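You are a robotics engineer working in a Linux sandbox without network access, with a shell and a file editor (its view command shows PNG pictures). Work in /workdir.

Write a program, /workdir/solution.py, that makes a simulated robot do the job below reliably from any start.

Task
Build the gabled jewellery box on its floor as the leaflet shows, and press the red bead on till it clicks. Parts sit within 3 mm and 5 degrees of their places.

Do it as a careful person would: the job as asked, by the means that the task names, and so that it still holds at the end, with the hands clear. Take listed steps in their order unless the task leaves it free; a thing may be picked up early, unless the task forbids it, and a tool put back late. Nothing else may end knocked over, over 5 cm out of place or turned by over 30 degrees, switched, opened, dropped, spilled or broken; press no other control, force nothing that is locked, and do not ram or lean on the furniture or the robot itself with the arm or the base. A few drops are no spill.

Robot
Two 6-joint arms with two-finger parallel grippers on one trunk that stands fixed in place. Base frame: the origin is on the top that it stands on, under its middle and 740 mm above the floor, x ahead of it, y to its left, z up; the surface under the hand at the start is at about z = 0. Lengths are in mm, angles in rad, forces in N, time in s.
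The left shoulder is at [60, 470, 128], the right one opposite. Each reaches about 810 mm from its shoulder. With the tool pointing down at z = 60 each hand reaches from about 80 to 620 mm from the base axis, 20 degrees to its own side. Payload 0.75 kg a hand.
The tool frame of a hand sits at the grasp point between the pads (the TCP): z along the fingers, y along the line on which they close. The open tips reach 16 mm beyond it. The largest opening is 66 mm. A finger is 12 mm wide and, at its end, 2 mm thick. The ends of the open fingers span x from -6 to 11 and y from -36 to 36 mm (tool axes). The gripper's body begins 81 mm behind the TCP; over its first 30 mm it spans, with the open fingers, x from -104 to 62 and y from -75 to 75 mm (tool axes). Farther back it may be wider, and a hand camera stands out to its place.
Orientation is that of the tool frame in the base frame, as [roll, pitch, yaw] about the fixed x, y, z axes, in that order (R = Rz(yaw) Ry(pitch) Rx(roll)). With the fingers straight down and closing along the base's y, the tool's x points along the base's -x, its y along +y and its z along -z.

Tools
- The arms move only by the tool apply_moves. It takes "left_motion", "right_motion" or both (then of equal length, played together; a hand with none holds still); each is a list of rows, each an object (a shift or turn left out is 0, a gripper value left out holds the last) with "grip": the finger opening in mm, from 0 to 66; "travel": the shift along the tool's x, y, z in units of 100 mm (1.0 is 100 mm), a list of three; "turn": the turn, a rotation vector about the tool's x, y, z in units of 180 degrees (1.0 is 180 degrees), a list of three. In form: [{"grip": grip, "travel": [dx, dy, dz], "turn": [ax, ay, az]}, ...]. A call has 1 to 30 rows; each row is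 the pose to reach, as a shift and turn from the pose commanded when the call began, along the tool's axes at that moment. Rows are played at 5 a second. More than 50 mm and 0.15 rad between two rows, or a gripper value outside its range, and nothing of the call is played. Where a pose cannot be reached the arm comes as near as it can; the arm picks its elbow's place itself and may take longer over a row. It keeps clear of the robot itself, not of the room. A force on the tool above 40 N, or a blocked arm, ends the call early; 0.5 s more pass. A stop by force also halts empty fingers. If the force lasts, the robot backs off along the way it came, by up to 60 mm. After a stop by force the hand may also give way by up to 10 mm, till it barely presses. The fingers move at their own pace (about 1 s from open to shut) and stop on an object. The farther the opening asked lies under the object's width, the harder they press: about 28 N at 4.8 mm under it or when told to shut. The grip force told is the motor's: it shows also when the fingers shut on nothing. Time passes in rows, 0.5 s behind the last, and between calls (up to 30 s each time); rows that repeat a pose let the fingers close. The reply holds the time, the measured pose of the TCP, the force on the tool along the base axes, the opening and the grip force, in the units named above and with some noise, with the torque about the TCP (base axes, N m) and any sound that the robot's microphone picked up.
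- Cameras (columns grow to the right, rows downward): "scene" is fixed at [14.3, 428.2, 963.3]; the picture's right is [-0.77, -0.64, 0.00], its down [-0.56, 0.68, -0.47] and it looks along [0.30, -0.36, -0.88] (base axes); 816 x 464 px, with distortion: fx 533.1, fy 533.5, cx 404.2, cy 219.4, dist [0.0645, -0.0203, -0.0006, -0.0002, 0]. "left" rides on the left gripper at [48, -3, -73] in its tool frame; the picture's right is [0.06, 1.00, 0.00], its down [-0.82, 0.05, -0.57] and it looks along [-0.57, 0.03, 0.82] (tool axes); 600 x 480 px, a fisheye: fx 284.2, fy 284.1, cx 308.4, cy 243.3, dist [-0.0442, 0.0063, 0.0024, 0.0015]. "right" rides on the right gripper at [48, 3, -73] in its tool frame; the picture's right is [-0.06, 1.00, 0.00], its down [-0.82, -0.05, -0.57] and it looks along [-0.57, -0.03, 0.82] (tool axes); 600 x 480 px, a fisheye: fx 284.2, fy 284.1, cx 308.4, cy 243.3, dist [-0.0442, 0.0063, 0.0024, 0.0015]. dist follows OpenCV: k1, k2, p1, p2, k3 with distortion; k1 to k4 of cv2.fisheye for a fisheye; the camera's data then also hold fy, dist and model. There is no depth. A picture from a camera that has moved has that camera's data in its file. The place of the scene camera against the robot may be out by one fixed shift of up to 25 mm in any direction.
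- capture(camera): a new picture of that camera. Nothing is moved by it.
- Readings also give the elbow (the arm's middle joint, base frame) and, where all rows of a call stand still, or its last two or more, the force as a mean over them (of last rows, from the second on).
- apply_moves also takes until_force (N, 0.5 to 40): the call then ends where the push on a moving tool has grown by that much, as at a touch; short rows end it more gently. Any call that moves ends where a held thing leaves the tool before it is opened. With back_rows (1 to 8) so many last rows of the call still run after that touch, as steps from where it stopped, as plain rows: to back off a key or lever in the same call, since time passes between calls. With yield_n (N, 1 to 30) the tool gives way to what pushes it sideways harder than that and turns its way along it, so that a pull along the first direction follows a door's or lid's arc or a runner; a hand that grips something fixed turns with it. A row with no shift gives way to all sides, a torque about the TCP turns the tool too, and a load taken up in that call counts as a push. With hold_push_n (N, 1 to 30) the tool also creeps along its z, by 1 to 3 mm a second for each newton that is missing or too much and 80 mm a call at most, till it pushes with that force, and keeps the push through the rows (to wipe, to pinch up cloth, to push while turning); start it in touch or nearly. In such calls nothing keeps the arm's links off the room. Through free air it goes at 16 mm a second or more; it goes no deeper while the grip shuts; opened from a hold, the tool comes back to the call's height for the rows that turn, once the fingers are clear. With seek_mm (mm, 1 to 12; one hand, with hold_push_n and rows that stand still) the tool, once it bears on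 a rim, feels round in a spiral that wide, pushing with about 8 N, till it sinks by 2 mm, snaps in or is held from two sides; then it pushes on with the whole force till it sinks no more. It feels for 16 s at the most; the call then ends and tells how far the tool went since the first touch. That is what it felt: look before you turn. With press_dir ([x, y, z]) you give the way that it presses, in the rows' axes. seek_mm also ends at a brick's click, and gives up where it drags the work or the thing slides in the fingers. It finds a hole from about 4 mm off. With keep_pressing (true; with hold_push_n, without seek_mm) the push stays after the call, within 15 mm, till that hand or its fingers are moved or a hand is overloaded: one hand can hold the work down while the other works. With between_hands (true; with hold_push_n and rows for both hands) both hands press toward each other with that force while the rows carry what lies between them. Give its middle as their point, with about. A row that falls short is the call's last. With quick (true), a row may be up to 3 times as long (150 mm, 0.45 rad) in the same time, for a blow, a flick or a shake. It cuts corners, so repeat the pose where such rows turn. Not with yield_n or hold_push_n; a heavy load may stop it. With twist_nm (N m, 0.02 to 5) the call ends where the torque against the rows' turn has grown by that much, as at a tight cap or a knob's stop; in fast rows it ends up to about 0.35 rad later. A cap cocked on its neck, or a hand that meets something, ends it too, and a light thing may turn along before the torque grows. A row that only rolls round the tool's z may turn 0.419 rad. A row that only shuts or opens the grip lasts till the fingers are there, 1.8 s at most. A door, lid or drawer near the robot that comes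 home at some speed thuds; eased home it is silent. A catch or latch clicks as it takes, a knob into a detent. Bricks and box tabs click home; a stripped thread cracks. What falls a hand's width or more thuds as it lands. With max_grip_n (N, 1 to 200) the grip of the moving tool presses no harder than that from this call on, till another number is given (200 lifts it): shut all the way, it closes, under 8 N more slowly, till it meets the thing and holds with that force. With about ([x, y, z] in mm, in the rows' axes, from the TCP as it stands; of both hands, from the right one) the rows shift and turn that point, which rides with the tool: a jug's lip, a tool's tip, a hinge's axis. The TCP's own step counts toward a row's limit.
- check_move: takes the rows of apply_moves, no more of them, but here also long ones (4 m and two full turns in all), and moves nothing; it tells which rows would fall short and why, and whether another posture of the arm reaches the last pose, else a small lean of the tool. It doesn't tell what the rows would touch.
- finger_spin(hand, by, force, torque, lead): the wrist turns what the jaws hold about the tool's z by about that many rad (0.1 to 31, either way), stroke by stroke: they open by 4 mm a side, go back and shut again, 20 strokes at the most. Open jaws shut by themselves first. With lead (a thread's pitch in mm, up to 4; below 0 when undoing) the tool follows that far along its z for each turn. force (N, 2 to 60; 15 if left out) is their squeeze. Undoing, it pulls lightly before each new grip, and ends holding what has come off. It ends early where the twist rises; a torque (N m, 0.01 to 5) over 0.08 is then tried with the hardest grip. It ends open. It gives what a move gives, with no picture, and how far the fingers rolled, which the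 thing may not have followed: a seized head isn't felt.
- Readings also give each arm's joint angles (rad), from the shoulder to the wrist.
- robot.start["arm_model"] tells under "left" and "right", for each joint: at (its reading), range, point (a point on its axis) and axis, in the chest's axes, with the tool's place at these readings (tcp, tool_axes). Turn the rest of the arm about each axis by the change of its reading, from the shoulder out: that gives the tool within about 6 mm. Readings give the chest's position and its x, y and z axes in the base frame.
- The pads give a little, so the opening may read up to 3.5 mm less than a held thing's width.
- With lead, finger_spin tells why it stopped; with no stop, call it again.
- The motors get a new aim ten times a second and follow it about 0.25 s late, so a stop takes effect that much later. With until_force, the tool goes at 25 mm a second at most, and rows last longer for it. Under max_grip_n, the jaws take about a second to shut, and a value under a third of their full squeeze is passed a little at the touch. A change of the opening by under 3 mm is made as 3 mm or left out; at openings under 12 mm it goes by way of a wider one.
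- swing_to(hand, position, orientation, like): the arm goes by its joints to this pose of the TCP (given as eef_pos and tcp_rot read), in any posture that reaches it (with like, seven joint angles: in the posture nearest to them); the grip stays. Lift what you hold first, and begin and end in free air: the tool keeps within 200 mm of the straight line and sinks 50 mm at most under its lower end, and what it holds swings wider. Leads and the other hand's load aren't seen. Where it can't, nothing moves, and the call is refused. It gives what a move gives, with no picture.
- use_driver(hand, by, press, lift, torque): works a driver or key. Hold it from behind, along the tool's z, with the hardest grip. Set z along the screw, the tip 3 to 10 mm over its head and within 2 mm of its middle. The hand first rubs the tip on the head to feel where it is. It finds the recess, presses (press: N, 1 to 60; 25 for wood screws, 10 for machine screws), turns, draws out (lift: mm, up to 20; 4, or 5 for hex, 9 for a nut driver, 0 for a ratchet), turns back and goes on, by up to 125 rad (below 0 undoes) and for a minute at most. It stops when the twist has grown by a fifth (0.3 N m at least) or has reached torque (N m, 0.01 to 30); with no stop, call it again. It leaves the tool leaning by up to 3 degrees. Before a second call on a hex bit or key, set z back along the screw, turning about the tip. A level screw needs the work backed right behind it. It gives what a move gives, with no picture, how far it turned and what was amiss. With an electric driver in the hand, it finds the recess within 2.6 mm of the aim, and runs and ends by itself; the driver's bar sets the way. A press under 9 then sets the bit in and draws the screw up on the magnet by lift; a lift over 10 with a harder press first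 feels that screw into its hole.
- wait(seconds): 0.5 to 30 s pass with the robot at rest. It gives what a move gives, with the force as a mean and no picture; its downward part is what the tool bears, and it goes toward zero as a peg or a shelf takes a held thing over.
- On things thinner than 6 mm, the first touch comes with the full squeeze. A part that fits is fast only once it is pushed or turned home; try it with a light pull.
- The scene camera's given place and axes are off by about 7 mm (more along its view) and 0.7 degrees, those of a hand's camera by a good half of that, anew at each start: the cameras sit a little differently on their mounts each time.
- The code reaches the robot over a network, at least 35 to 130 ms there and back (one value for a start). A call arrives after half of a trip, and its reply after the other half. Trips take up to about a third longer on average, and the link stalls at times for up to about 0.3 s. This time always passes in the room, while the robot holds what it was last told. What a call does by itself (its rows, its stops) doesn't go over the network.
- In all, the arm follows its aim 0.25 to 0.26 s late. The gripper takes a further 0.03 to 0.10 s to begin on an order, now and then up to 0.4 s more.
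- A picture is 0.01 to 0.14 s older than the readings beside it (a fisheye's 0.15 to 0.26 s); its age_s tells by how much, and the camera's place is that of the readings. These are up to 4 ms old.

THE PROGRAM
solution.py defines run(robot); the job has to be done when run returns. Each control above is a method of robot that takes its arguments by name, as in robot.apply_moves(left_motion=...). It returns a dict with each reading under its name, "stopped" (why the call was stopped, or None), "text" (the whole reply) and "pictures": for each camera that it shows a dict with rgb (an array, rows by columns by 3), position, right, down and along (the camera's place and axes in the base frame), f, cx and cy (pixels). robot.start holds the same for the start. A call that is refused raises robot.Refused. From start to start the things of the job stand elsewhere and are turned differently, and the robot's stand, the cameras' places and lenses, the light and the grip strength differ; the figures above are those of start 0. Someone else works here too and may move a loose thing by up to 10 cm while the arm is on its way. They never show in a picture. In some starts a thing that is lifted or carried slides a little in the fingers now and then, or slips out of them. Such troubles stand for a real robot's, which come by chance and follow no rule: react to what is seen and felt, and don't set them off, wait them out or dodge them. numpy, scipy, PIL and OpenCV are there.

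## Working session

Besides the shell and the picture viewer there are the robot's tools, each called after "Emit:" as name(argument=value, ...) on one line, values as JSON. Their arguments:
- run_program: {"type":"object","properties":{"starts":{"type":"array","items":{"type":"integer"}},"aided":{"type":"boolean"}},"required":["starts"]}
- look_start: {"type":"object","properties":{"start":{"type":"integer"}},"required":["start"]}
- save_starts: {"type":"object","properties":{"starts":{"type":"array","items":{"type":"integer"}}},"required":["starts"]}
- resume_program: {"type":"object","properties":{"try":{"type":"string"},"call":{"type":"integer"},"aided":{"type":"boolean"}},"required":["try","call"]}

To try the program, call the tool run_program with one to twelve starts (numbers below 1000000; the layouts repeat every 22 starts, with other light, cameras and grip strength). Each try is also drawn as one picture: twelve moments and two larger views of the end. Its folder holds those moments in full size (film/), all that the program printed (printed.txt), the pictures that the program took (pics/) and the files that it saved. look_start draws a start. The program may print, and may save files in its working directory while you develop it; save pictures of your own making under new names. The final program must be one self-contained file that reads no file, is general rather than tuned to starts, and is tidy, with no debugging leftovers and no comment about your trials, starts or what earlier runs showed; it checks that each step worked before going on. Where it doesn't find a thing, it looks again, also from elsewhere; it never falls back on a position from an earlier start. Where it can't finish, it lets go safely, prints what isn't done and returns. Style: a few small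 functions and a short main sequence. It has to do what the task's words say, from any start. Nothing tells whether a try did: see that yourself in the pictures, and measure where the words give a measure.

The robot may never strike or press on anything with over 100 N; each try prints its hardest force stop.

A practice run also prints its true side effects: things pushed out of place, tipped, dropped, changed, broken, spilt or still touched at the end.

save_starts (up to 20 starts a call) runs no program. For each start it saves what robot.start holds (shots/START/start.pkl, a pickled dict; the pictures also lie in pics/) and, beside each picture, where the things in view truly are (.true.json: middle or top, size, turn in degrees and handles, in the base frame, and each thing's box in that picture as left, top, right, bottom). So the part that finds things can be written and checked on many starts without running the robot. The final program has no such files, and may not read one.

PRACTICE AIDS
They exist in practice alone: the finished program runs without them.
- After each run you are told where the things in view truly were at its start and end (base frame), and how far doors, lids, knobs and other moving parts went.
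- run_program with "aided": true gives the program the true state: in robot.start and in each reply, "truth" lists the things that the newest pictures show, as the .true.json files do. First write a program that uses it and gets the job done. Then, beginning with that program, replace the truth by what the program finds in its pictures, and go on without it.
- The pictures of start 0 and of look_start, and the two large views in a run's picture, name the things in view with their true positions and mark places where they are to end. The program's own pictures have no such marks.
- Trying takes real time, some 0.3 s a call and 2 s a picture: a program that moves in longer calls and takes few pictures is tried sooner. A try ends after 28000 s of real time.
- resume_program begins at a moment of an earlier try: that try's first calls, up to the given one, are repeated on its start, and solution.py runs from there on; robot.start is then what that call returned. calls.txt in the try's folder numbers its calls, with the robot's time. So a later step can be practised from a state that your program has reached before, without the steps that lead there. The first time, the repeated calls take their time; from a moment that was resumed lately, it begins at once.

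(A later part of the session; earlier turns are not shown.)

```bash
cd /workdir && cat src/10_geom.py src/20_kit.py
```

```text
"""Builds the gabled jewellery box and presses its bead on.

The world frame is that of the kit: its origin lies on the table under the middle of the box's floor.
Each arm calibrates itself against the kit, and each part is measured in the fingers by both hand
cameras before it is put in. Lengths are in mm, angles in rad unless they are named degrees.
"""
import contextlib
import functools
import itertools

import cv2
import numpy as np
from numpy.linalg import inv, norm
from scipy.ndimage import gaussian_filter
from scipy.optimize import least_squares
from scipy.sparse.csgraph import dijkstra
from scipy.spatial import ConvexHull, cKDTree
from scipy.spatial.transform import Rotation

X, Y, Z = np.eye(3)
SIGNS = (-1, 1)
RANDOM = np.random.default_rng(0)


# ---------------------------------------------------------------- poses

def pose(R=np.eye(3), p=(0., 0., 0.)):
    R, p = np.asarray(R), np.asarray(p)
    T = np.zeros(np.broadcast_shapes(R.shape[:-2], p.shape[:-1]) + (4, 4))
    T[..., :3, :3], T[..., :3, 3], T[..., 3, 3] = R, p, 1
    return T


def shifted(T, d):
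    return pose(p=d) @ T


def spin(vector):
    vector = np.array(vector, float)
    return Rotation.from_rotvec(vector.reshape(-1, 3)).as_matrix().reshape(vector.shape + (3,))


def turn(axis, degrees):
    angle, cross = np.radians(degrees)[..., None, None], np.cross(np.eye(3), axis)
    return np.eye(3) + np.sin(angle) * cross + (1 - np.cos(angle)) * (cross @ cross)


def twist(x):
    """The pose for a shift and a rotation vector."""
    x = np.asarray(x, float)
    return pose(spin(x[..., 3:]), x[..., :3])


def untwist(T):
    vector = Rotation.from_matrix(T[..., :3, :3].reshape(-1, 3, 3)).as_rotvec()
    return np.concatenate([T[..., :3, 3], vector.reshape(T.shape[:-2] + (3,))], -1)


def apply(T, points):
    return points @ np.swapaxes(T[..., :3, :3], -1, -2) + T[..., None, :3, 3]


def unit(v):
    return v / (norm(v, axis=-1, keepdims=True) + 1e-12)


def thinned(points, spacing):
    return points[np.unique((points / spacing).round(), axis=0, return_index=True)[1]]


def farthest_first(points, count):
    """Indices of some points, each as far as can be from those before it."""
    order, gaps = [], np.full(len(points), np.inf)
    for _ in range(count):
        order.append(gaps.argmax())
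        gaps = np.minimum(gaps, norm(points - points[order[-1]], axis=1))
    return order


def gap_between(A, B):
    """Distance and angle in degrees between two poses."""
    x = untwist(inv(A) @ B)
    return norm(x[..., :3], axis=-1), np.degrees(norm(x[..., 3:], axis=-1))


def between(A, B, shares):
    """Poses along the straight way from A to B."""
    x = np.multiply.outer(shares, untwist(inv(A) @ B))
    return A @ twist(x)


def pointing(azimuth, tilt):
    """A tool's axes, tilted from straight down toward an azimuth, with its camera underneath (degrees)."""
    return turn(Z, azimuth) @ turn(Y, -np.asarray(tilt)) @ np.diag([-1., 1., -1.])


# ---------------------------------------------------------------- shapes

MATERIALS = {'table': [(170, 172, 170), (170, 172, 170)], 'blue': [(84, 100, 114), (50, 42, 34)],
             'brown': [(138, 90, 60), (48, 25, 14)], 'pale': [(215, 188, 145), (118, 86, 52)],
             'red': [(165, 66, 56), (88, 30, 27)], 'dark': [(28, 22, 19), (10, 7, 6)],
             'felt': [(52, 13, 12), (40, 10, 9)], 'pine': [(170, 142, 112), (76, 62, 46)],
             'band': [(195, 135, 100), (108, 56, 31)], 'ivory': [(238, 228, 198), (170, 148, 110)],
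             'ruby': [(180, 55, 50), (70, 16, 15)], 'sheen': [(190, 110, 105), (92, 56, 54)],
             'paper': [(170, 172, 170), (170, 172, 170)], 'ignored': [(35, 35, 33), (35, 35, 33)],
             'glare': [(190, 70, 65), (70, 16, 15)]}
KIND = {name: i for i, name in enumerate(MATERIALS)}
TOP_COLOURS, SIDE_COLOURS = np.swapaxes(np.array(list(MATERIALS.values()), float), 0, 1)


def shade(kind, normal):
    """The colour that a material shows on a face with this normal."""
    up = np.clip(normal[..., 2:], 0, 1)
    return up * TOP_COLOURS[kind] + (1 - up) * SIDE_COLOURS[kind]


def block(*spans):
    """Corners of a block; a single number stands for a span from minus to plus that much."""
    return np.array(list(itertools.product(*[(-a, a) if np.isscalar(a) else a for a in spans])), float)


def lathe(*rings, sides=16):
    a = np.arange(sides) * 2 * np.pi / sides
    return np.vstack([np.c_[r * np.cos(a), r * np.sin(a), np.full(sides, z)] for r, z in rings])


def join(*corners):
    return np.vstack(corners)


class Shape:
    """A union of convex solids, each given as (material, corners)."""

    def __init__(self, solids, spacing=2.5):
        self.corners = np.vstack([corners for _, corners in solids])
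        self.low, self.high = self.corners.min(0), self.corners.max(0)
        planes, kinds, edges, self.first, done = [], [], [], [], 0
        for material, corners in solids:
            faces = ConvexHull(corners).equations
            faces = faces[np.unique(faces.round(4) + 0., axis=0, return_index=True)[1]]
            on = np.abs(corners @ faces[:, :3].T + faces[:, 3]) < 1e-3
            for i, j in itertools.combinations(range(len(corners)), 2):
                shared = np.flatnonzero(on[i] & on[j])
                if len(shared) == 2:
                    edges.append((done + i, done + j, *(len(planes) + shared)))
            self.first.append(len(planes))
            done += len(corners)
            kinds += [KIND[material]] * len(faces)
            planes += list(faces)
        self.planes, self.kinds, self.edges = np.array(planes), np.array(kinds), np.array(edges)
        self.solid = np.searchsorted(self.first, np.arange(len(planes)), 'right') - 1
        self.points, self.faces = self.skin(solids, spacing)
        self.spread = farthest_first(self.points, 200)
        self.centred, self.material = pose(p=-(self.low + self.high) / 2), np.bincount(self.kinds[self.faces]).argmax()

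    def skin(self, solids, spacing):
        """Points spread evenly over the outer surface, and the faces that they lie on."""
        points, faces = [], []
        for f, plane in enumerate(self.planes):
            corners = solids[self.solid[f]][1]
            rim = corners[np.abs(corners @ plane[:3] + plane[3]) < 1e-3]
            centre = rim.mean(0)
            axes = np.linalg.svd(rim - centre)[2][:2]
            flat = (rim - centre) @ axes.T
            steps = [np.linspace(a + 0.2, b - 0.2, int((b - a) / spacing) + 2) for a, b in zip(flat.min(0), flat.max(0))]
            grid = np.stack(np.meshgrid(*steps), -1).reshape(-1, 2) @ axes + centre
            own = self.planes[self.solid == self.solid[f]]
            grid = grid[(grid @ own[:, :3].T + own[:, 3]).max(1) < 0.01]
            grid = grid[self.depth(grid + 0.05 * plane[:3]) < 0]
            points.append(grid)
            faces += [f] * len(grid)
        return np.vstack(points), np.array(faces)

    def depth(self, points):
        """How deep points lie inside; negative outside."""
        heights = self.planes[:, :3] @ points.T + self.planes[:, 3:]
        return -np.maximum.reduceat(heights, self.first).min(0)

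    def cast(self, origin, rays):
        """Distance and face at which rays from one point first meet the shape."""
        distance, face = np.full(len(rays), np.inf), np.zeros(len(rays), int)
        with np.errstate(divide='ignore', invalid='ignore'):
            a, b = (self.low - origin) / rays, (self.high - origin) / rays
            near = np.flatnonzero(np.maximum(np.minimum(a, b).max(1), 0) < np.maximum(a, b).min(1))
            if len(near):
                slope = self.planes[:, :3] @ rays[near].T
                t = -(self.planes[:, :3] @ origin + self.planes[:, 3])[:, None] / slope
                entries = np.where(slope < 0, t, -np.inf)
                enter = np.maximum.reduceat(entries, self.first)
                leave = np.minimum.reduceat(np.where(slope >= 0, t, np.inf), self.first)
                enter = np.where((enter < leave) & (enter > 0), enter, np.inf)
                distance[near] = enter.min(0)
                face[near] = np.where(self.solid[:, None] == enter.argmin(0), entries, -np.inf).argmax(0)
        return distance, face


class Part:
    def __init__(self, kind, shape, T):
        self.kind, self.shape, self.T = kind, shape, T

    def points(self):
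        return apply(self.T, self.shape.points)

    def middle(self):
        return (self.T @ inv(self.shape.centred))[:3, 3]


# ---------------------------------------------------------------- the kit

BOARD_TOP, FLOOR_TOP, FRAME_FOOT = 12., 28., 104.
BOARD_X, BOARD_Y = (-165, 135), (-420, 420)
CORNERS = [(i * 41., j * 80.) for j in SIGNS for i in (1, -1)]
HOLDERS = {'post': [(x, 382) for x in (-79, -21, 37, 95)],
           'long wall': [(-75, -205), (-133, -205)],
           'short wall': [(-75, -352), (-133, -352)],
           'gable': [(-5, -352), (70, -352)]}


def board_solids():
    solids = [('blue', block(BOARD_X, BOARD_Y, (0, BOARD_TOP))), ('brown', block(56, 95, (12, FLOOR_TOP)))]
    solids += [('dark', block(5, 5, (27, 28.02)) + [x, y, 0]) for x, y in CORNERS]
    for s in SIGNS:
        solids += [('pine', block((s * 56.5, s * 65.5), 66.5, (12, 20))),
                   ('pine', block(39.4, (s * 95.5, s * 104.5), (12, 20)))]
    sizes = {'post': (11, 11), 'long wall': (8.8, 60), 'short wall': (8.8, 28.4), 'gable': (8.8, 21.4)}
    for kind, places in HOLDERS.items():
        solids += [('pine', block(*sizes[kind], (12, 23)) + [x, y, 0]) for x, y in places]
    return solids


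def post_solids():
    """The origin lies under the shoulder; the grooves face -x and +y."""
    z = (0, 76)
    body = [block((-4, 8), (-8, 4), z), block((-8, -4), (-8, -3.25), z), block((3.25, 8), (4, 8), z),
            block((-8, -3.25), (3.25, 8), z)]
    return [('brown', corners) for corners in body] + [
        ('dark', block((-4.02, -3), 3.25, (0.1, 75.9))), ('dark', block(3.25, (3, 4.02), (0.1, 75.9))),
        ('pale', lathe((3, 76), (3, 82), (2, 83))),
        ('pale', join(block(4.4, 4.4, (-10, 0)), block(3.4, 3.4, (-11,))))]


def frame_solids():
    solids = [('brown', block(57, 95, (0, 8))), ('pale', block(8, 59, (8, 24)))]
    solids += [('dark', block(4, 4, (7, 8.02)) + [x, y, 0]) for x, y in CORNERS]
    for s in SIGNS:
        solids += [('brown', block((s * 57, s * 51.7), 95, (8, 14.6))),
                   ('dark', block(16, (s * 59, s * 65), (7, 8.02))),
                   ('pale', block(12, (s * 65, s * 71), (8, 17)))]
        solids += [('brown', block((s * 51.7, s * 42), (e * 89, e * 95), (8, 14.6))) for e in SIGNS]
    return solids


def wall_solids(half):
    return [('pale', block(2.5, half, (0, 75)))] + [('band', block(2.52, half - 0.1, z)) for z in ((0.1, 5.5), (69.7, 74.9))]


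def gable_solids():
    """The origin lies under the shoulder."""
    def plate(half, eave):
        return np.array([(s * half, y, z) for s in SIGNS for y, z in
                         [(43.5, 0), (43.5, eave), (3, 40.5 + eave), (-3, 40.5 + eave), (-43.5, eave), (-43.5, 0)]])
    return [('band', plate(2.5, 4.2)), ('pale', plate(2.52, 0.2)),
            ('pale', lathe((2.45, 44), (2.45, 57.3), (1.8, 58.3))), ('pale', block(2.5, 15, (-6.7, 0)))]


def panel_solids():
    """The eave, and the dormer's window, lie toward -x."""
    dormer = np.array([(x, y, z) for y in (-11, 11) for x, z in [(-17, 5), (22.7, 5), (2.9, 25)]])
    window = np.array([(x + d, y, x + 22.3) for x in (-12, -2) for y in (-6, 6) for d in (0, 1)])
    return [('red', block(31, 88, (0, 5))), ('pale', dormer), ('dark', window)]


def insert_solids():
    solids = [('felt', block(36, 70, (0.1, 3))), ('brown', block(3.5, 66.7, (3, 52)))]
    for s in SIGNS:
        solids += [('pale', block((s * 37, s * 33.2), 70.5, (0, 26))),
                   ('pale', block(33.2, (s * 70.5, s * 66.7), (0, 26)))]
    return solids


def beam_solids():
    return [('brown', block(8.5, 88, (0, 10.6))), ('ivory', lathe((2.5, 10.6), (2.5, 20), (1.8, 21)))] + [
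        ('dark', block(3, 3, (-0.02, 10.62)) + [0, s * 62, 0]) for s in SIGNS]


def bead_solids():
    """The glossy top shows glare rather than its colour."""
    return [('ruby', lathe((5.3, 0), (7.9, 2.4), (7.9, 11), (4.6, 15), sides=24)), ('glare', lathe((4.6, 15), (3.8, 16))),
            ('sheen', lathe((5.2, -0.01), (5.2, 0.1))), ('dark', lathe((2.9, -0.02), (2.9, 1)))]


SHAPES = {'board': Shape(board_solids(), 4), 'post': Shape(post_solids()), 'frame': Shape(frame_solids()),
          'long wall': Shape(wall_solids(75)), 'short wall': Shape(wall_solids(36)),
          'gable': Shape(gable_solids()), 'panel': Shape(panel_solids()), 'insert': Shape(insert_solids()),
          'beam': Shape(beam_solids()), 'bead': Shape(bead_solids(), 1.5),
          'leaflet': Shape([('paper', join(block((155, 280), (-230, 260), (0,)), block((263, 280), (-230, 260), (270,))))], 9)}
UNDERSIDES = {'post': [X, -X, Y, -Y], 'long wall': [X], 'short wall': [X], 'gable': [X], 'insert': [-Z, X, Y],
              'frame': [-Z, Z], 'panel': [-Z, (0.58, 0, 0.81), (-0.51, 0, 0.86)], 'beam': [-Z, X, Z], 'bead': [-Z, X, Z, (0.77, 0, 0.64)]}
QUARTERS = pose(turn(Z, np.arange(0, 360, 90)))
TWINS = {'panel': QUARTERS[2:3], 'beam': [pose(turn(Y, 180), 10.6 * Z)],
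         'short wall': [pose(turn(X, 90), (0, 37.5, 37.5))],
         'post': [*QUARTERS[1:], *pose(turn(X, 180), 76 * Z) @ QUARTERS]}
STEADY = ('insert', 'frame', 'panel', 'beam', 'bead')
PLATES = ('long wall', 'short wall', 'gable')


def attitudes(kind):
    """Turns that leave a part lying steadily on a level top."""
    return [Rotation.align_vectors([-Z], [down])[0].as_matrix() for down in UNDERSIDES[kind]]


def at(x, y, z, degrees=0):
    return pose(turn(Z, degrees), (x, y, z))


def new_part(kind, T):
    return Part(kind, SHAPES[kind], T)


def ground(points):
    """Height of the table, the board or the floor under points."""
    x, y = points[..., 0], points[..., 1]
    on_board = (BOARD_X[0] < x) & (x < BOARD_X[1]) & (BOARD_Y[0] < y) & (y < BOARD_Y[1])
    return np.where((abs(x) < 56) & (abs(y) < 95), FLOOR_TOP, BOARD_TOP * on_board)


def standing_parts():
    """The board, the leaflet, and the parts that stand in the board's holders."""
    heights = {'post': 24, 'long wall': 12, 'short wall': 12, 'gable': 18.7}
    held = [new_part(kind, at(x, y, heights[kind])) for kind, places in HOLDERS.items() for x, y in places]
    return [new_part('board', pose()), new_part('leaflet', pose())] + held


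# ---------------------------------------------------------------- the gripper

FINGER = Shape([('ignored', join(block((-3.5, 8), (0, 3), (16,)), block((-23, 33), (2.5, 28), (-58,)))),
                ('ignored', block((-24, 33), (2.5, 36), (-85, -58)))], 4)
PALM = Shape([('ignored', block((-30, 32), 72, (-120, -81))), ('ignored', block((-104, -30), 26, (-135, -81))),
              ('ignored', block((32, 62), 11, (-100, -76))), ('ignored', block(32, 32, (-230, -120)))], 8)


def hand_parts(tool, gap):
    return [Part('robot', FINGER, tool @ pose(np.diag([1., s, 1.]), (0, s * gap / 2, 0))) for s in SIGNS] + [
        Part('robot', PALM, tool)]


# ---------------------------------------------------------------- the leaflet

SEATS = {'post': [(0, 0, 78)], 'frame': [(0, -62, 8), (0, 62, 8)], 'gable': [(0, 0, 58)], 'beam': [(0, 0, 21)]}
PLAY = {'post': (0.4, 0.4, 0.2, 0.003, 0.003, 0.03), 'frame': (1, 1, 0.3, 0.004, 0.004, 0.012),
        'gable': (0.8, 0.8, 0.3, 0.005, 0.02, 0.015), 'beam': (1.5, 1.5, 1, 0.01, 0.04, 0.02)}
FITS = {'post': (4, -11, 1, 6), 'long wall': (75, 0, 0.6, 0), 'short wall': (36, 0, 0.6, 0), 'insert': (70, 0, 0.9, 0),
        'frame': (80, 0, 0.9, 5), 'gable': (15, -6.7, 0.8, 6), 'panel': (88, 0, 1, 0), 'beam': (62, 0, 0.7, 5),
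        'bead': (3, 0, 0.8, 5)}


class Step:
    """One part's place. It enters from depth above it, between or onto the parts of the supporting steps."""

    def __init__(self, kind, T, depth, supports=(), turns=(0, 180)):
        self.kind, self.depth, self.supports, self.part, self.seat = kind, depth, supports, None, None
        self.goals = np.array([T @ at(0, 0, 0, degrees) for degrees in turns])
        if kind.endswith('wall'):
            self.goals = np.vstack([self.goals, self.goals @ pose(turn(X, 180), 75 * Z)])
        half, level, self.slack, self.stir = FITS[kind]
        self.foot = apply(T, np.array([(0, s * half, level) for s in SIGNS]))
        self.efforts = self.searches = self.misfits = 0

    def props(self):
        """The supporting parts, each with its pose at rest and the spread of that pose."""
        return {step.part: (step.seat, PLAY[step.kind]) for step in self.supports}

    def misses(self, part, T):
        """The ways from the two ends of a part's foot to where they lie in pose T."""
        foot = apply(inv(self.nearest_goal(T)), self.foot)
        return apply(T, foot) - apply(part.T, foot)

    def offset(self):
        """The level shift and turn by which the supports' seats lie off their places."""
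        if not self.supports:
            return pose()
        seats = [(np.array(SEATS[step.kind], float), step) for step in self.supports]
        wanted = np.vstack([apply(step.nearest_goal(step.part.T), points) for points, step in seats]) @ [1, 1j, 0]
        found = np.vstack([apply(step.part.T, points) for points, step in seats]) @ [1, 1j, 0]
        angle = np.angle(np.vdot(wanted - wanted.mean(), found - found.mean()))
        shift = found.mean() - wanted.mean() * np.exp(1j * angle)
        return at(shift.real, shift.imag, 0, np.degrees(angle))

    def nearest_goal(self, T):
        return self.goals[gap_between(T, self.goals)[1].argmin()]

    def goals_for(self, part):
        return self.nearest_goal(part.T)[None] if self.has_entered(part) else self.goals

    def place(self, part):
        """Where a part belongs on the supports as they stand."""
        return self.offset() @ self.nearest_goal(part.T)

    def is_over(self, part, aside, above):
        """Whether a part is no farther than this from its way in, and no higher than this over the entry."""
        misses = self.misses(part, self.place(part))
        upright = gap_between(part.T, self.place(part))[1] < 20
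        return upright and norm(misses[:, :2], axis=1).max() < aside and -misses[:, 2].min() < self.depth + above

    def has_entered(self, part):
        return self.is_over(part, 4, -2.2)


def instructions():
    posts = [Step('post', at(x, y, FLOOR_TOP, degrees), 11, turns=[0])
             for (x, y), degrees in zip(CORNERS, (0, -90, 90, 180))]
    walls = [Step('long wall', at(x, 0, FLOOR_TOP), 76, posts[k::2]) for k, x in enumerate((41, -41))]
    walls += [Step('short wall', at(0, y, FLOOR_TOP, 90), 76, posts[k:k + 2]) for k, y in ((2, 80), (0, -80))]
    insert = Step('insert', at(0, 0, FLOOR_TOP), 83, posts)
    frame = Step('frame', at(0, 0, FRAME_FOOT), 8, posts)
    gables = [Step('gable', at(0, y, FRAME_FOOT + 8, 90), 17, [frame]) for y in (62, -62)]
    slope = pose(turn(Y, -45), (-25.3, 0, FRAME_FOOT + 29.9))
    panels = [Step('panel', at(0, 0, 0, degrees) @ slope, 8, [frame], [0]) for degrees in (180, 0)]
    beam = Step('beam', at(0, 0, FRAME_FOOT + 55.9), 9.5, gables)
    bead = Step('bead', at(0, 0, FRAME_FOOT + 67.9), 9, [beam], range(0, 360, 30))
    return posts + walls + [insert, frame] + gables + panels + [beam, bead]
```

```bash
cd /workdir && cat src/30_vision.py
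```

```text
# ---------------------------------------------------------------- pictures

def features(rgb):
    """Two hues and a damped brightness, on a log scale."""
    r, g, b = np.moveaxis(np.log(np.asarray(rgb, np.float32) + 10), -1, 0)
    return np.stack([r - b, 2 * g - r - b, 0.1 * (r + g + b)], -1)


def picture_pose(picture):
    axes = np.array([picture['right'], picture['down'], picture['along']]).T
    return pose(Rotation.from_matrix(axes).as_matrix(), picture['position'])


class View:
    """A fisheye picture, the camera's pose with its spread (mm, rad), and the hands that are in the way."""

    def __init__(self, picture, T, spread, hands):
        self.rgb = picture['rgb'].astype(np.float32)
        self.focus = np.array([picture['f'], picture['fy']])
        self.centre = np.array([picture['cx'], picture['cy']])
        self.lens = np.r_[picture['dist'][::-1], 1]
        self.T, self.expected, self.spread, self.hands = T, T, np.repeat(spread, 3), hands
        self.size = np.array(self.rgb.shape[1::-1])

    def project(self, points):
        """Pixels of points in the camera's frame."""
        r = norm(points[..., :2], axis=-1, keepdims=True) + 1e-9
        angle = np.arctan2(r, points[..., 2:])
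        return self.centre + self.focus * points[..., :2] / r * angle * np.polyval(self.lens, np.minimum(angle ** 2, 2))

    def rays(self, pixels):
        """Directions in the world of the rays through pixels."""
        flat = (pixels - self.centre) / self.focus
        angle = r = norm(flat, axis=-1, keepdims=True) + 1e-9
        for _ in range(5):
            angle = r / np.polyval(self.lens, angle ** 2)
        return np.concatenate([flat / r * np.sin(angle), np.cos(angle)], -1) @ self.T[:3, :3].T

    def pixels(self, points):
        return self.project((points - self.T[:3, 3]) @ self.T[:3, :3])

    def shows(self, pixels):
        inside = ((pixels > 5) & (pixels < self.size - 6)).all(-1)
        return inside & (norm(pixels - self.size / 2, axis=-1) < 288)

    def trace(self, parts, pixels):
        return trace(parts + self.hands, self.T[:3, 3], self.rays(pixels))


def trace(parts, origin, rays):
    """Distance, material and normal of what rays meet; the table if no part."""
    distance = origin[2] / np.maximum(-rays[:, 2], 0.02)
    kind, normal = np.zeros(len(rays), int), np.tile(Z, (len(rays), 1))
    for part in parts:
        R = part.T[:3, :3]
        reach, face = part.shape.cast((origin - part.T[:3, 3]) @ R, rays @ R)
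        hit = reach < distance
        distance[hit], kind[hit] = reach[hit], part.shape.kinds[face[hit]]
        normal[hit] = part.shape.planes[face[hit], :3] @ R.T
    return distance, kind, normal


def surface(parts, spots):
    """Height of what lies uppermost at some spots."""
    rays = unit(spots * [1, 1, 0] - 1e5 * Z)
    return 1e5 + trace(parts, 1e5 * Z, rays)[0] * rays[:, 2]


# ---------------------------------------------------------------- fitting edges

def outline_points(view, part, spacing):
    """Points along a part's silhouette and creases, in its frame, with their edges' directions."""
    shape, eye = part.shape, (inv(part.T) @ view.T)[:3, 3]
    front = shape.planes[:, :3] @ eye + shape.planes[:, 3] > 0
    one, other = shape.edges[:, 2], shape.edges[:, 3]
    sharp = (shape.planes[one, :3] * shape.planes[other, :3]).sum(1) < 0.8
    edges = shape.edges[(front[one] ^ front[other]) | (front[one] & front[other] & sharp)]
    a, b = shape.corners[edges[:, 0]], shape.corners[edges[:, 1]]
    angle = norm(unit(a - eye) - unit(b - eye), axis=1)
    counts = np.clip(np.round(angle * view.focus[0] / spacing), 1, 60).astype(int)
    edge = np.repeat(np.arange(len(edges)), counts)
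    share = (np.arange(len(edge)) - (np.cumsum(counts) - counts)[edge] + 0.5) / counts[edge]
    return a[edge] + share[:, None] * (b - a)[edge], unit(b - a)[edge]


def expected_edges(view, parts, used, free):
    """Where the model foretells a visible step in colour, and the colours on its two sides."""
    found = [outline_points(view, part, 3 if part in free else 6) for part in used]
    owner = np.repeat(np.arange(len(used)), [len(points) for points, _ in found])
    local = np.vstack([points for points, _ in found])
    world = np.vstack([apply(part.T, points) for part, (points, _) in zip(used, found)])
    along = np.vstack([ways @ part.T[:3, :3].T for part, (_, ways) in zip(used, found)])
    pixel = view.pixels(world)
    seen = view.shows(pixel)
    owner, local, world, along, pixel = owner[seen], local[seen], world[seen], along[seen], pixel[seen]
    across = unit(view.pixels(world + 0.05 * along) - pixel)[:, ::-1] * [-1, 1]
    distance, kind, normal = view.trace(parts, np.vstack([pixel + k * across for k in (-0.05, 0.05, -2, 2)]))
    colour = features(shade(kind, normal)).reshape(4, -1, 3)
    good = np.abs(distance.reshape(4, -1)[:2].min(0) - norm(world - view.T[:3, 3], axis=1)) < 1
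    good &= norm(colour[1] - colour[0], axis=1) > 0.12
    good &= (np.abs(colour[:2] - colour[2:]).sum(2) < 0.07).all(0)
    good &= kind.reshape(4, -1).max(0) < np.where(owner < len(used) - len(free), KIND['paper'], KIND['ignored'])
    edges = dict(owner=owner, local=local, pixel=pixel, across=across, before=colour[0], after=colour[1])
    return {name: values[good] for name, values in edges.items()}


def find_edges(view, edges, reach):
    """Searches across each foretold edge for its step in colour; adds the pixel found and a weight."""
    half, across = 6, edges['across']
    offsets = np.arange(-reach - 3, reach + 3.01, 0.5)
    profile = 0
    for k in (-2, 0, 2):
        where = (edges['pixel'] + k * across[:, ::-1] * [1, -1])[:, None] + offsets[:, None] * across[:, None]
        profile = profile + cv2.remap(view.rgb, where.astype(np.float32), None, cv2.INTER_LINEAR) / 3
    total = np.concatenate([0 * profile[:, :1], np.cumsum(profile, 1)], 1)
    c = np.arange(half, len(offsets) - half)
    before = (total[:, c - 1] - total[:, c - half]) / (half - 1)
    after = (total[:, c + half + 1] - total[:, c + 2]) / (half - 1)
    seen_before, seen_after = features(before), features(after)
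    step = (edges['after'] - edges['before'])[:, None]
    strength = ((seen_after - seen_before) * step).sum(2) / (step * step).sum(2)
    miss = (seen_before - edges['before'][:, None]) ** 2 + (seen_after - edges['after'][:, None]) ** 2
    score = np.clip(strength, 0, 1.5) * np.exp(-miss @ [4, 4, 2] - 0.3 * (offsets[c] / reach) ** 2)
    rows, best = np.arange(len(score)), score.argmax(1)
    slope = ((profile[:, 2:] - profile[:, :-2]) * (after - before)[rows, best][:, None]).sum(2)
    place = offsets[c][best]
    for _ in range(3):
        weight = np.maximum(slope, 0) ** 2 * np.exp(-0.3 * (offsets[1:-1] - place[:, None]) ** 2) + 1e-9
        place = weight @ offsets[1:-1] / weight.sum(1)
    edges['found'] = edges['pixel'] + place[:, None] * across
    edges['weight'] = np.clip((score[rows, best] - 0.1) / 0.3, 0, 1)


def edge_errors(view, edges, used, frames):
    """Pixel errors of the edges, and their slopes against the camera's pose and each free part's."""
    poses = np.array([part.T for part in used])[edges['owner']]
    world = np.einsum('nij,nj->ni', poses[:, :3, :3], edges['local']) + poses[:, :3, 3]
    seen = apply(inv(view.T), world)
    pixel = view.project(seen)
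    pull = np.stack([((view.project(seen + 0.01 * e) - pixel) * edges['across']).sum(1) * 100 for e in (X, Y, Z)], 1)
    slopes = [-np.c_[pull, np.cross(seen, pull)]]
    for part, frame in frames.items():
        own = pull @ view.T[:3, :3].T @ frame[:3, :3] * (edges['owner'] == used.index(part))[:, None]
        slopes.append(np.c_[own, np.cross(apply(inv(frame), world), own)])
    return ((pixel - edges['found']) * edges['across']).sum(1), np.hstack(slopes)


def fit(views, parts, free=None, reaches=(8, 5, 3), trusted=None):
    """Fits the cameras' poses, and those of the free parts, to the edges in the views.

    free maps a part to a frame and its spread along and about that frame's axes. Gives, for each free part,
    the share of its edges that were found where the fit puts them.
    """
    free = free or {}
    used = [part for part in (trusted or parts) if part not in free] + list(free)
    starts = {part: inv(frame) @ part.T for part, (frame, _) in free.items()}
    prior = np.concatenate([view.spread for view in views] + [spread for _, spread in free.values()]) ** -2.
    x = np.zeros((len(views) + len(free), 6))
    x[:len(views)] = [untwist(inv(view.expected) @ view.T) for view in views]
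    frames = {part: frame for part, (frame, _) in free.items()}
    for reach in reaches:
        for view in views:
            view.edges = expected_edges(view, parts, used, free)
            if len(view.edges['owner']):
                find_edges(view, view.edges, reach)
        for k in range(6):
            normal, pull = np.diag(prior), prior * x.ravel()
            for i, view in enumerate(views):
                view.information, view.edges['good'] = np.zeros((6, 6)), np.zeros(0, bool)
                if len(view.edges['owner']):
                    error, slopes = edge_errors(view, view.edges, used, frames)
                    weight = 0.5 * view.edges['weight'] / (1 + (error / max(0.8, reach / 2 * 0.75 ** k)) ** 2) ** 2
                    own = np.r_[6 * i:6 * i + 6, 6 * len(views):x.size]
                    normal[np.ix_(own, own)] += (slopes.T * weight) @ slopes
                    pull[own] += slopes.T @ (weight * error)
                    still = weight * (view.edges['owner'] < len(used) - len(free))
                    view.information = (slopes[:, :6].T * still) @ slopes[:, :6]
                    view.edges['good'] = (np.abs(error) < 1.2) & (view.edges['weight'] > 0.25)
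            x -= np.linalg.solve(normal, pull).reshape(-1, 6)
            for view, row in zip(views, x):
                view.T = view.expected @ twist(row)
            for part, row in zip(free, x[len(views):]):
                frames[part] = free[part][0] @ twist(row)
                part.T = frames[part] @ starts[part]
    for view in views:
        view.match = view.edges['good'].sum() / (len(view.edges['good']) + 20)
    owner, good = (np.concatenate([view.edges[name] for view in views]) for name in ('owner', 'good'))
    return [good[owner == used.index(part)].sum() / ((owner == used.index(part)).sum() + 5) for part in free]


def locate_camera(view, parts, tries):
    """Fits a camera whose pose is known only roughly, from ever farther guesses till the edges agree."""
    guess, best = view.T, (0, view.T)
    for k in range(tries):
        x = RANDOM.standard_normal(6) * [25, 15, 5, 0.03, 0.03, 0.03] * min(k, 1 + k / 15)
        view.T = pose(spin(x[3:]) @ guess[:3, :3], guess[:3, 3] + x[:3])
        fit([view], parts, reaches=(30, 20, 12, 8, 5))
        best = max(best, (view.match, view.T), key=lambda tried: tried[0])
        if view.match > 0.62:
            break
    view.T = best[1]
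    fit([view], parts, reaches=(5, 3))


# ---------------------------------------------------------------- searching by colour

def likeness(seen, expected):
    miss = (seen - expected) / np.float32([0.24, 0.16, 0.17])
    return np.log(np.exp(-0.5 * (miss * miss).sum(-1)) + 0.03)


class Evidence:
    """How much better a supposed surface explains the views' pixels than the known parts do."""

    STEP = 2

    def __init__(self, views, parts):
        self.views, self.parts, self.maps = views, list(parts), []
        for view in views:
            small = cv2.resize(view.rgb, None, fx=1 / self.STEP, fy=1 / self.STEP, interpolation=cv2.INTER_AREA)
            pixels = (np.indices(small.shape[:2]).reshape(2, -1)[::-1].T + 0.5) * self.STEP - 0.5
            distance, kind, normal = view.trace(parts, pixels)
            seen = features(small).reshape(-1, 3)
            known = np.where(kind >= KIND['paper'], np.nan, likeness(seen, features(shade(kind, normal))))
            self.maps.append((seen, view.rays(pixels), distance, known))

    def covered(self, part):
        """For each view: its maps, the pixels that a part would cover, and the part's distance and likeness there."""
        for view, (seen, rays, distance, known) in zip(self.views, self.maps):
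            reach, kind, normal = trace([part], view.T[:3, 3], rays)
            hit = reach < distance
            yield distance, known, hit, reach[hit], likeness(seen[hit], features(shade(kind[hit], normal[hit])))

    def gain(self, part):
        return sum(np.nansum(fitting - known[hit]) for _, known, hit, _, fitting in self.covered(part))

    def add(self, part):
        self.parts.append(part)
        for distance, known, hit, reach, fitting in self.covered(part):
            distance[hit], known[hit] = reach, fitting

    def sightings(self, points):
        """For each view: the colours at some points, how well the known parts explain them, and whether they are in sight."""
        for view, (seen, _, distance, known) in zip(self.views, self.maps):
            pixel, back = view.pixels(points), view.T[:3, 3] - points
            cell = np.clip(pixel + 0.5, 0, view.size - 1).astype(int) // self.STEP @ [1, view.size[0] // self.STEP]
            shown = view.shows(pixel) & (norm(back, axis=-1) < distance[cell] + 6) & np.isfinite(known[cell])
            yield seen[cell], np.nan_to_num(known[cell]), shown, back

    def weigh(self, points, kinds, normals):
        """The gain for each of some surface points, summed over the views by how large they would show it."""
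        total, expected = 0, features(shade(kinds, normals))
        for seen, known, shown, back in self.sightings(points):
            reach = norm(back, axis=-1)
            size = shown * np.maximum((back * normals).sum(-1), 0) / reach * np.minimum(250 / reach, 1)
            total = total + (likeness(seen, expected) - known) * size
        return total

    def haze(self, points, material):
        """The gain for each of some points if it lay within a material, whichever way that faces."""
        total, count, shades = np.zeros(len(points)), 2, features(shade(material, np.outer((0, 0.4, 1), Z)))
        for seen, known, shown, _ in self.sightings(points):
            total[shown] += np.max([likeness(seen[shown], each) for each in shades], 0) - known[shown]
            count = count + shown
        return total / count

    def score(self, shape, poses, count):
        some = shape.spread[:count]
        faces = shape.faces[some]
        normals = shape.planes[faces, :3] @ np.swapaxes(poses[:, :3, :3], 1, 2)
        return self.weigh(apply(poses, shape.points[some]), shape.kinds[faces], normals).mean(1)

    def climb(self, shape, frame, T, spread, rounds=8, tries=100):
        """The best pose near T by a random search that narrows; the spread is along and about a frame's axes."""
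        best, spread, own = np.zeros(6), np.array(spread, float), inv(frame) @ T
        for _ in range(rounds):
            x = best + spread * RANDOM.standard_normal((tries, 6))
            x[0] = best
            top = x[np.argsort(-self.score(shape, frame @ twist(x) @ own, 200))[:tries // 10]]
            best, spread = top[0], 0.5 * spread + 0.5 * top.std(0)
        return frame @ twist(best) @ own

    def likeliest(self, shape, poses, count):
        """The best few of some poses of a shape, each unlike the others."""
        scores, middles, found = self.score(shape, poses, 40), poses @ inv(shape.centred), []
        for _ in range(count):
            found.append(poses[scores.argmax()])
            away, turned = gap_between(middles[scores.argmax()], middles)
            scores[(away < 20) & (turned < 50)] = -np.inf
        return found

    def lying(self, kind, region):
        """The likeliest poses of a part that lies steadily on a level top."""
        shape, spots = SHAPES[kind], grid(region * [1, 1, 0], 3 if np.ptp(region[:, 0]) < 100 else 6).reshape(-1, 3)
        height = surface(self.parts, spots)
        spots = (spots + np.outer(height, Z))[(height < 30) | (kind == 'bead')]
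        spots, found = best_spread(spots, self.haze(spots + 7 * Z, shape.material)), []
        for attitude, count in zip(attitudes(kind) if len(spots) else [], (2, 7, 1, 4) if kind == 'bead' else (3, 2, 2, 2)):
            turns = pose(turn(Z, np.arange(0, 360, 15)) @ attitude) @ shape.centred
            poses = pose(p=spots - apply(turns[0], shape.corners)[:, 2].min() * Z)[:, None] @ turns
            found += self.likeliest(shape, poses.reshape(-1, 4, 4), count)
        return found

    def leaning(self, shape, region):
        """The likeliest poses of a shape that is turned in any way."""
        cell, radius = 6, norm(shape.high - shape.low) / 2 + 6
        cells = grid(region + np.outer(SIGNS, [radius] * 3), cell)
        points, haze = cells.reshape(-1, 3), np.full(cells.shape[:3], -3.)
        space = ((cells > TABLE[0] - [50, 50, 0]) & (cells < TABLE[1] + 50)).all(-1)
        haze[space] = self.haze(cells[space], shape.material)
        within = ((region[0] <= points) & (points <= region[1])).all(1)
        middles = best_spread(points[within], gaussian_filter(np.maximum(haze, 0), radius / 60).ravel()[within])
        turns = pose(Rotation.random(2000, RANDOM).as_matrix()) @ shape.centred
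        strides = np.array(haze.strides) // haze.itemsize
        offsets = (apply(turns, RANDOM.choice(shape.points, 40)) / cell).round().astype(int) @ strides
        scores = np.array([haze.take(offsets + k).mean(1) for k in ((middles - points[0]) / cell).round().astype(int) @ strides])
        i, k = np.unravel_index(np.argsort(-scores, None)[:3000], scores.shape)
        return self.likeliest(shape, pose(p=middles[i]) @ turns[k], 5)


TABLE = np.array([(-340, -410, 0), (240, 480, 190)])
NEARBY = np.outer(SIGNS, (18, 18, 18))


def grid(region, spacing):
    return np.stack(np.meshgrid(*[np.arange(a, b + 1, spacing) for a, b in region.T], indexing='ij'), -1).astype(float)


def best_spread(points, gains, count=260):
    """Those of some points that have a good gain, thinned out evenly."""
    points, spacing = points[gains >= min(0.5, np.sort(gains)[-30:].min(initial=1))], 6
    while len(thinned(points, spacing)) > count:
        spacing *= 1.1
    return thinned(points, spacing)


def own_frame(part):
    return pose(p=part.middle())


def best_views(views, part, parts, count=5):
    """The views that show most of a part."""
    points = part.points()[::len(part.shape.points) // 60]

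    def worth(view):
        pixel, reach = view.pixels(points), norm(points - view.T[:3, 3], axis=1)
        return ((view.shows(pixel) & (view.trace(parts, pixel)[0] > reach - 8)) / reach).sum()
    return sorted(views, key=worth)[-count:]


def plausibility(part, parts):
    """1 for a part that stands upright on something; less if it is overturned, 0 if it is buried or floats."""
    points = part.points()
    buried, gap = (ground(points) - points[:, 2]).max(), (points[:, 2] - surface(parts, points)).min()
    return np.clip((5 - buried) / 2.5, 0, 1) * np.clip((8 - gap) / 4, 0, 1) * (1 if part.T[2, 2] > 0.9 else 0.97)


def likeliest_twin(part, worth):
    """A part, or one that is turned so as to look nearly the same, whichever is worth most."""
    return max([part] + [new_part(part.kind, part.T @ T) for T in TWINS.get(part.kind, ())], key=worth)


def search(kind, evidence, region):
    """Looks for a loose part of this kind; gives the best find and its share of matching edges."""
    shape = SHAPES[kind]
    spread = np.array((5, 5, 1, 0.002, 0.002, 0.3) if kind == 'bead' else (6, 6, 4, 0.12, 0.12, 0.12))

    def refined(T):
        part = new_part(kind, T)
        quality, = fit(best_views(evidence.views, part, evidence.parts), evidence.parts + [part],
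                       {part: (own_frame(part), spread)}, (8, 5, 3))
        return evidence.gain(part) * plausibility(part, evidence.parts), quality, part

    def best_near(poses, *finds):
        finds += tuple(refined(evidence.climb(shape, own_frame(new_part(kind, T)), T, 1.3 * spread)) for T in poses)
        return max(finds, key=lambda find: find[0] * min(find[1], 0.7))

    find = best_near(evidence.lying(kind, region), (0, 0, new_part(kind, pose(p=region.mean(0)))))
    if find[1] < 0.7 and kind != 'bead':
        find = best_near(evidence.leaning(shape, region), find)
    gain, quality, part = best_near([find[2].T] * 2, find)
    twin = likeliest_twin(part, lambda twin: evidence.gain(twin) * plausibility(twin, evidence.parts))
    if twin is not part:
        gain, quality, part = refined(twin.T)
    return part, quality if gain > 0 else 0
```

```bash
cd /workdir && cat src/40_arm.py
```

```text
# ---------------------------------------------------------------- the arms

UPPER_ARM, FOREARM, HAND, BEND = 305.85, 300., 199.7, 0.196
LOWEST = np.array([-2.9, -1.7, 0.1, -2.9, 0.05, -2.9])
HIGHEST = np.array([2.9, 1.17, 3.0, 2.9, 2.1, 2.9])
STIFFNESS = 1000. * np.array([82, 250, 250, 58, 105, 12])
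RUN_UP = np.array([(-2, 4, 20), (-5, 11, 28), (-5, 11, 28), (-3, 6, 20), (-1, 1.5, 13), (0, 0, 8), (0, 0, 7), (0, 0, 7),
                   (0, 0, 3.5), (0, 0, 0)])
SLEEVE = lathe(*[(38, z) for z in range(-30, 340, 20)], sides=10)
CALIBRATION_SPREAD = np.array([80, 80, 6, 0.03, 0.03, 0.2] + [0.05] * 6 + [4, 4, 4, 0.008, 0.008, 0.008])


def chain(q):
    """Elbow, wrist and tool pose, seen from the shoulder."""
    angle = np.moveaxis(np.degrees(q), -1, 0)
    waist = turn(Z, angle[0])
    forearm = waist @ turn(Y, angle[1] + angle[2])
    R = forearm @ turn(Z, angle[3]) @ turn(Y, angle[4]) @ turn(Z, angle[5])
    elbow = (waist @ turn(Y, angle[1] + np.degrees(BEND)))[..., 2] * UPPER_ARM
    wrist = elbow + forearm[..., 2] * FOREARM
    return elbow, wrist, pose(R, wrist + R[..., 2] * HAND)


def solve_chain(T):
    """Joint angles for tool poses seen from the shoulder."""
    wrist = T[..., :3, 3] - HAND * T[..., :3, 2]
    span = norm(wrist, axis=-1)
    fold = np.arccos(np.clip((span ** 2 - UPPER_ARM ** 2 - FOREARM ** 2) / (2 * UPPER_ARM * FOREARM), -1, 1))
    lean = np.arccos(wrist[..., 2] / span) - np.arctan2(FOREARM * np.sin(fold), UPPER_ARM + FOREARM * np.cos(fold))
    waist = np.arctan2(wrist[..., 1], wrist[..., 0])
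    W = np.swapaxes(turn(Z, np.degrees(waist)) @ turn(Y, np.degrees(lean + fold)), -1, -2) @ T[..., :3, :3]
    return np.stack([waist, lean - BEND, fold + BEND, np.arctan2(W[..., 1, 2], W[..., 0, 2]),
                     np.arccos(np.clip(W[..., 2, 2], -1, 1)), np.arctan2(W[..., 2, 1], -W[..., 2, 0])], -1)


def sag_and_friction(q):
    """How far the motors' aim has to lie beyond q for the arm's weight, and to make a joint move."""
    elbow, wrist, tool = chain(q)
    load = norm((elbow + wrist + 0.5 * tool[:3, 3])[:2]) / 1000
    return np.radians([(0, -1.4 * load, -0.6, 0, -0.1, 0), (0.3, 0.15 + 0.7 * load, 0.5, 0.2, 0.2, 0.2)])


def droop(q, heading):
    sag, friction = sag_and_friction(q)
    return sag + friction * heading


def give(q, force):
    """How far the motors' aim has to lie beyond q for the tool to push with a force."""
    slopes = (chain(q + 1e-5 * np.eye(6))[2] - chain(q)[2])[:, :3, 3] / 1e-5
    return slopes @ force / STIFFNESS


class Trouble(Exception):
    """A part of the work did not go as planned."""


class Arm:
    """One arm. Its readings differ from the truth by a calibration that it learns from its own pictures."""

    def __init__(self, robot, side):
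        self.robot, self.side, self.sign = robot, side, 1 if side == 'left' else -1
        self.shoulder = pose(p=(60, 470 * self.sign, 128))
        self.mirror = np.array([-self.sign, 1, 1, -self.sign, 1, -self.sign])
        self.heading, self.bias, self.pushing, self.clicked = np.zeros(6), 0, False, False
        self.read(robot.start)
        self.aim = self.q
        self.mount = inv(self.shoulder @ chain(self.q)[2]) @ picture_pose(robot.start['pictures'][side])
        self.errors, self.sightings = np.zeros(18), []
        self.load, self.grasp, self.opening, self.setbacks = None, None, 66, 0

    def read(self, reply):
        R = Rotation.from_euler('xyz', reply[self.side + '_tcp_rot']).as_matrix()
        self.q = solve_chain(inv(self.shoulder) @ pose(R, reply[self.side + '_eef_pos']))
        self.gap, self.force = reply[self.side + '_finger_gap'], np.array(reply[self.side + '_wrist_force'])
        self.clicked |= any(sound in reply.get('text', '') for sound in ('click', 'snap'))
        return reply

    def moved(self, reply, aim):
        """Takes note of a motion's reply; a call that is cut short leaves the aim where the tool is."""
        self.read(reply)
        self.aim = aim
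        if reply['stopped'] or 'out of reach' in reply['text']:
            self.aim, self.heading, self.pushing = self.q, np.zeros(6), False
            raise Trouble(reply['stopped'] or f'the {self.side} arm fell short')
        return reply

    def root(self, errors=None):
        return pose(p=(-350, 70, 0)) @ self.shoulder @ twist((self.errors if errors is None else errors)[:6])

    def tool(self, q=None, errors=None):
        errors = self.errors if errors is None else errors
        return self.root(errors) @ chain((self.q if q is None else q) + errors[6:12])[2]

    def camera(self, q=None, errors=None):
        errors = self.errors if errors is None else errors
        return self.tool(q, errors) @ self.mount @ twist(errors[12:])

    def joints(self, T):
        return solve_chain(inv(self.root()) @ T) - self.errors[6:12]

    def learn(self, view):
        """Refits the calibration with the camera's pose that a view has given."""
        variance = inv(view.information + np.diag([1e-3] * 3 + [10] * 3)) + np.diag([0.15] * 3 + [3e-6] * 3)
        self.sightings.append((view.q, inv(view.T), np.linalg.cholesky(inv(variance)).T))
        q, seen, weights = (np.array(column) for column in zip(*self.sightings))

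        def misfit(errors):
            miss = np.einsum('nij,nj->ni', weights, untwist(seen @ self.camera(q, errors)))
            miss /= (1 + (miss * miss).sum(1, keepdims=True) / 20) ** 0.25
            return np.r_[miss.ravel(), errors / CALIBRATION_SPREAD]
        self.errors = least_squares(misfit, self.errors, x_scale=CALIBRATION_SPREAD, max_nfev=8).x

    def strain(self, q):
        """0 for an easy posture, growing toward full stretch, the joints' ends and a straight wrist; inf beyond."""
        span = (UPPER_ARM + FOREARM) * np.cos((q[..., 2] + min(self.errors[8], 0) - BEND) / 2)
        room = np.minimum(q - LOWEST, HIGHEST - q).min(-1)
        shares = np.stack([(span - 540) / 58, 1 - room / 0.25, (0.65 - q[..., 4]) / 0.4])
        return np.where(shares.max(0) < 1, (np.maximum(shares, 0) ** 2).sum(0), np.inf)

    def postures(self, T, rise=0):
        """The joint angles for tool poses, and the strain of moving between them and poses higher by rise."""
        q, raised = self.joints(T), self.joints(shifted(T, rise * Z))
        return q, np.where(np.abs(raised - q).max(-1) < 1, np.maximum(self.strain(q), self.strain(raised)), np.inf)

    def swing(self, q):
        """Goes straight through joint space to q, in halves where the whole way is refused."""
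        heading = np.clip(self.heading + (q - self.q) / 0.01, -1, 1)
        aim = q + droop(q, heading)
        T = self.shoulder @ chain(aim)[2]
        try:
            reply = self.robot.swing_to(hand=self.side, position=T[:3, 3].tolist(),
                                        orientation=Rotation.from_matrix(T[:3, :3]).as_euler('xyz').tolist(),
                                        like=np.insert(aim * self.mirror, 2, 0).tolist())
        except self.robot.Refused as refusal:
            if np.abs(q - self.q).max() < 0.3:
                raise Trouble(f'the {self.side} arm cannot swing on: {refusal}') from None
            self.swing((self.q + q) / 2)
            return self.swing(q)
        self.heading = heading
        self.moved(reply, aim)

    def play(self, aims):
        """Leads the motors' aim through these joint angles, in rows that are short enough."""
        path = [self.aim]
        for aim in aims:
            distance, angle = gap_between(chain(path[-1])[2], chain(aim)[2])
            self.heading = np.clip(self.heading + (aim - path[-1]) / sag_and_friction(aim)[1], -1, 1)
            path += list(np.linspace(path[-1], aim, int(max(distance / 35, angle / 6)) + 2)[1:])
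        for k in range(1, len(path), 30):
            steps = untwist(inv(chain(self.aim)[2]) @ chain(np.array(path[k:k + 30]))[2])
            rows = [{'travel': (x[:3] / 100).tolist(), 'turn': (x[3:] / np.pi).tolist()} for x in steps]
            self.moved(self.send(rows), path[k:k + 30][-1])

    def send(self, rows):
        try:
            return self.robot.apply_moves(**{self.side + '_motion': rows})
        except self.robot.Refused as refusal:
            raise Trouble(f'the {self.side} arm cannot move on: {refusal}') from None

    def follow(self, poses, pushes=0):
        """Goes through poses, allowing for sag and friction, and for the forces with which the tool is to push."""
        last, heading, aims = self.q, self.heading, []
        if not self.pushing:
            self.bias = self.aim - last - droop(last, heading)
        for q, push in zip(self.joints(poses), np.broadcast_to(pushes, (len(poses), 3))):
            heading = np.clip(heading + (q - last) / 0.003, -1, 1)
            aims.append(q + droop(q, heading) + self.bias + give(q, push))
            last = q
        self.pushing = np.any(push)
        self.play(aims)

    def slide(self, T, push=0):
        """Goes along a straight line to T."""
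        distance, angle = gap_between(self.tool(), T)
        count = int(min(max(distance / 15, angle / 4) + 1, 30))
        self.follow(between(self.tool(), T, np.arange(1, count + 1) / count), push)

    def back_off(self, way):
        self.slide(shifted(self.tool(), way))

    def aim_for(self, T):
        """The motors' aim for a pose nearby, if sag and friction stay as they are."""
        return self.aim + self.joints(T) - self.q

    def aim_along(self, way):
        """The motors' aim that shifts the tool, and does not turn it."""
        shift = chain(self.joints(shifted(self.tool(), way)))[2] - chain(self.q)[2]
        return solve_chain(shifted(chain(self.aim)[2], shift[..., :3, 3]))

    def outward(self):
        return unit((self.tool() - self.root())[:3, 3] * [1, 1, 0])

    def around(self, aim, offsets):
        """Aims at offsets from an aim, which are given outward from the shoulder, across, and up."""
        T = chain(aim)[2]
        out = unit(T[:3, 3] * [1, 1, 0])
        return solve_chain(shifted(T, offsets @ np.array([out, np.cross(Z, out), Z])))

    def come_down(self, aim):
        """Backs off, up and aside, and comes in to an aim, so that the joints' friction acts alike each time."""
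        self.play([self.aim_along(12 * Z), *self.around(aim, RUN_UP)])

    def sink(self, way):
        self.play(self.aim_along(np.outer((0.3, 0.6, 0.85, 1), way)))

    def stir(self, way, radius):
        """Goes round in a spiral about an aim that is shifted by way; a part that has caught on a rim slips in."""
        radii, angles = radius * np.r_[np.linspace(0.4, 1, 9), np.linspace(1, 0, 17)], np.arange(26) * np.pi / 3
        self.play(self.around(self.aim_along(way), np.c_[radii * np.sin(angles), radii * np.cos(angles), 0 * radii]))

    def bear(self, force):
        """Lets the blocked tool bear straight down with this force."""
        change = give(self.q, (self.force - force * Z) * [0.5, 0.5, 1])
        self.play(self.aim + np.outer((0.25, 0.5, 0.75, 1), change))
        self.rest()
        sag, friction = sag_and_friction(self.q)
        self.heading = np.clip((self.aim - self.q - sag) / friction, -1, 1)

    def grip(self, opening):
        self.read(self.send([{'grip': float(opening)}]))

    def rest(self, seconds=0.5):
        self.heading = 0.85 * self.heading
        return self.read(self.robot.wait(seconds=seconds))

    def look(self, other, spread=(1, 0.004)):
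        picture = self.robot.capture(camera=self.side)['pictures'][self.side]
        view = View(picture, self.camera(), spread, self.hand() + other.hand())
        view.q, view.arm = self.q, self
        return view

    def hand(self):
        return hand_parts(self.tool(), self.gap)

    def forearm(self, q):
        """Points on a sleeve round the forearm."""
        elbow, wrist, _ = chain(q + self.errors[6:12])
        axis = unit(wrist - elbow)
        side = unit(np.cross(axis, Z))
        return apply(self.root() @ pose(np.c_[side, np.cross(axis, side), axis], elbow), SLEEVE)
```

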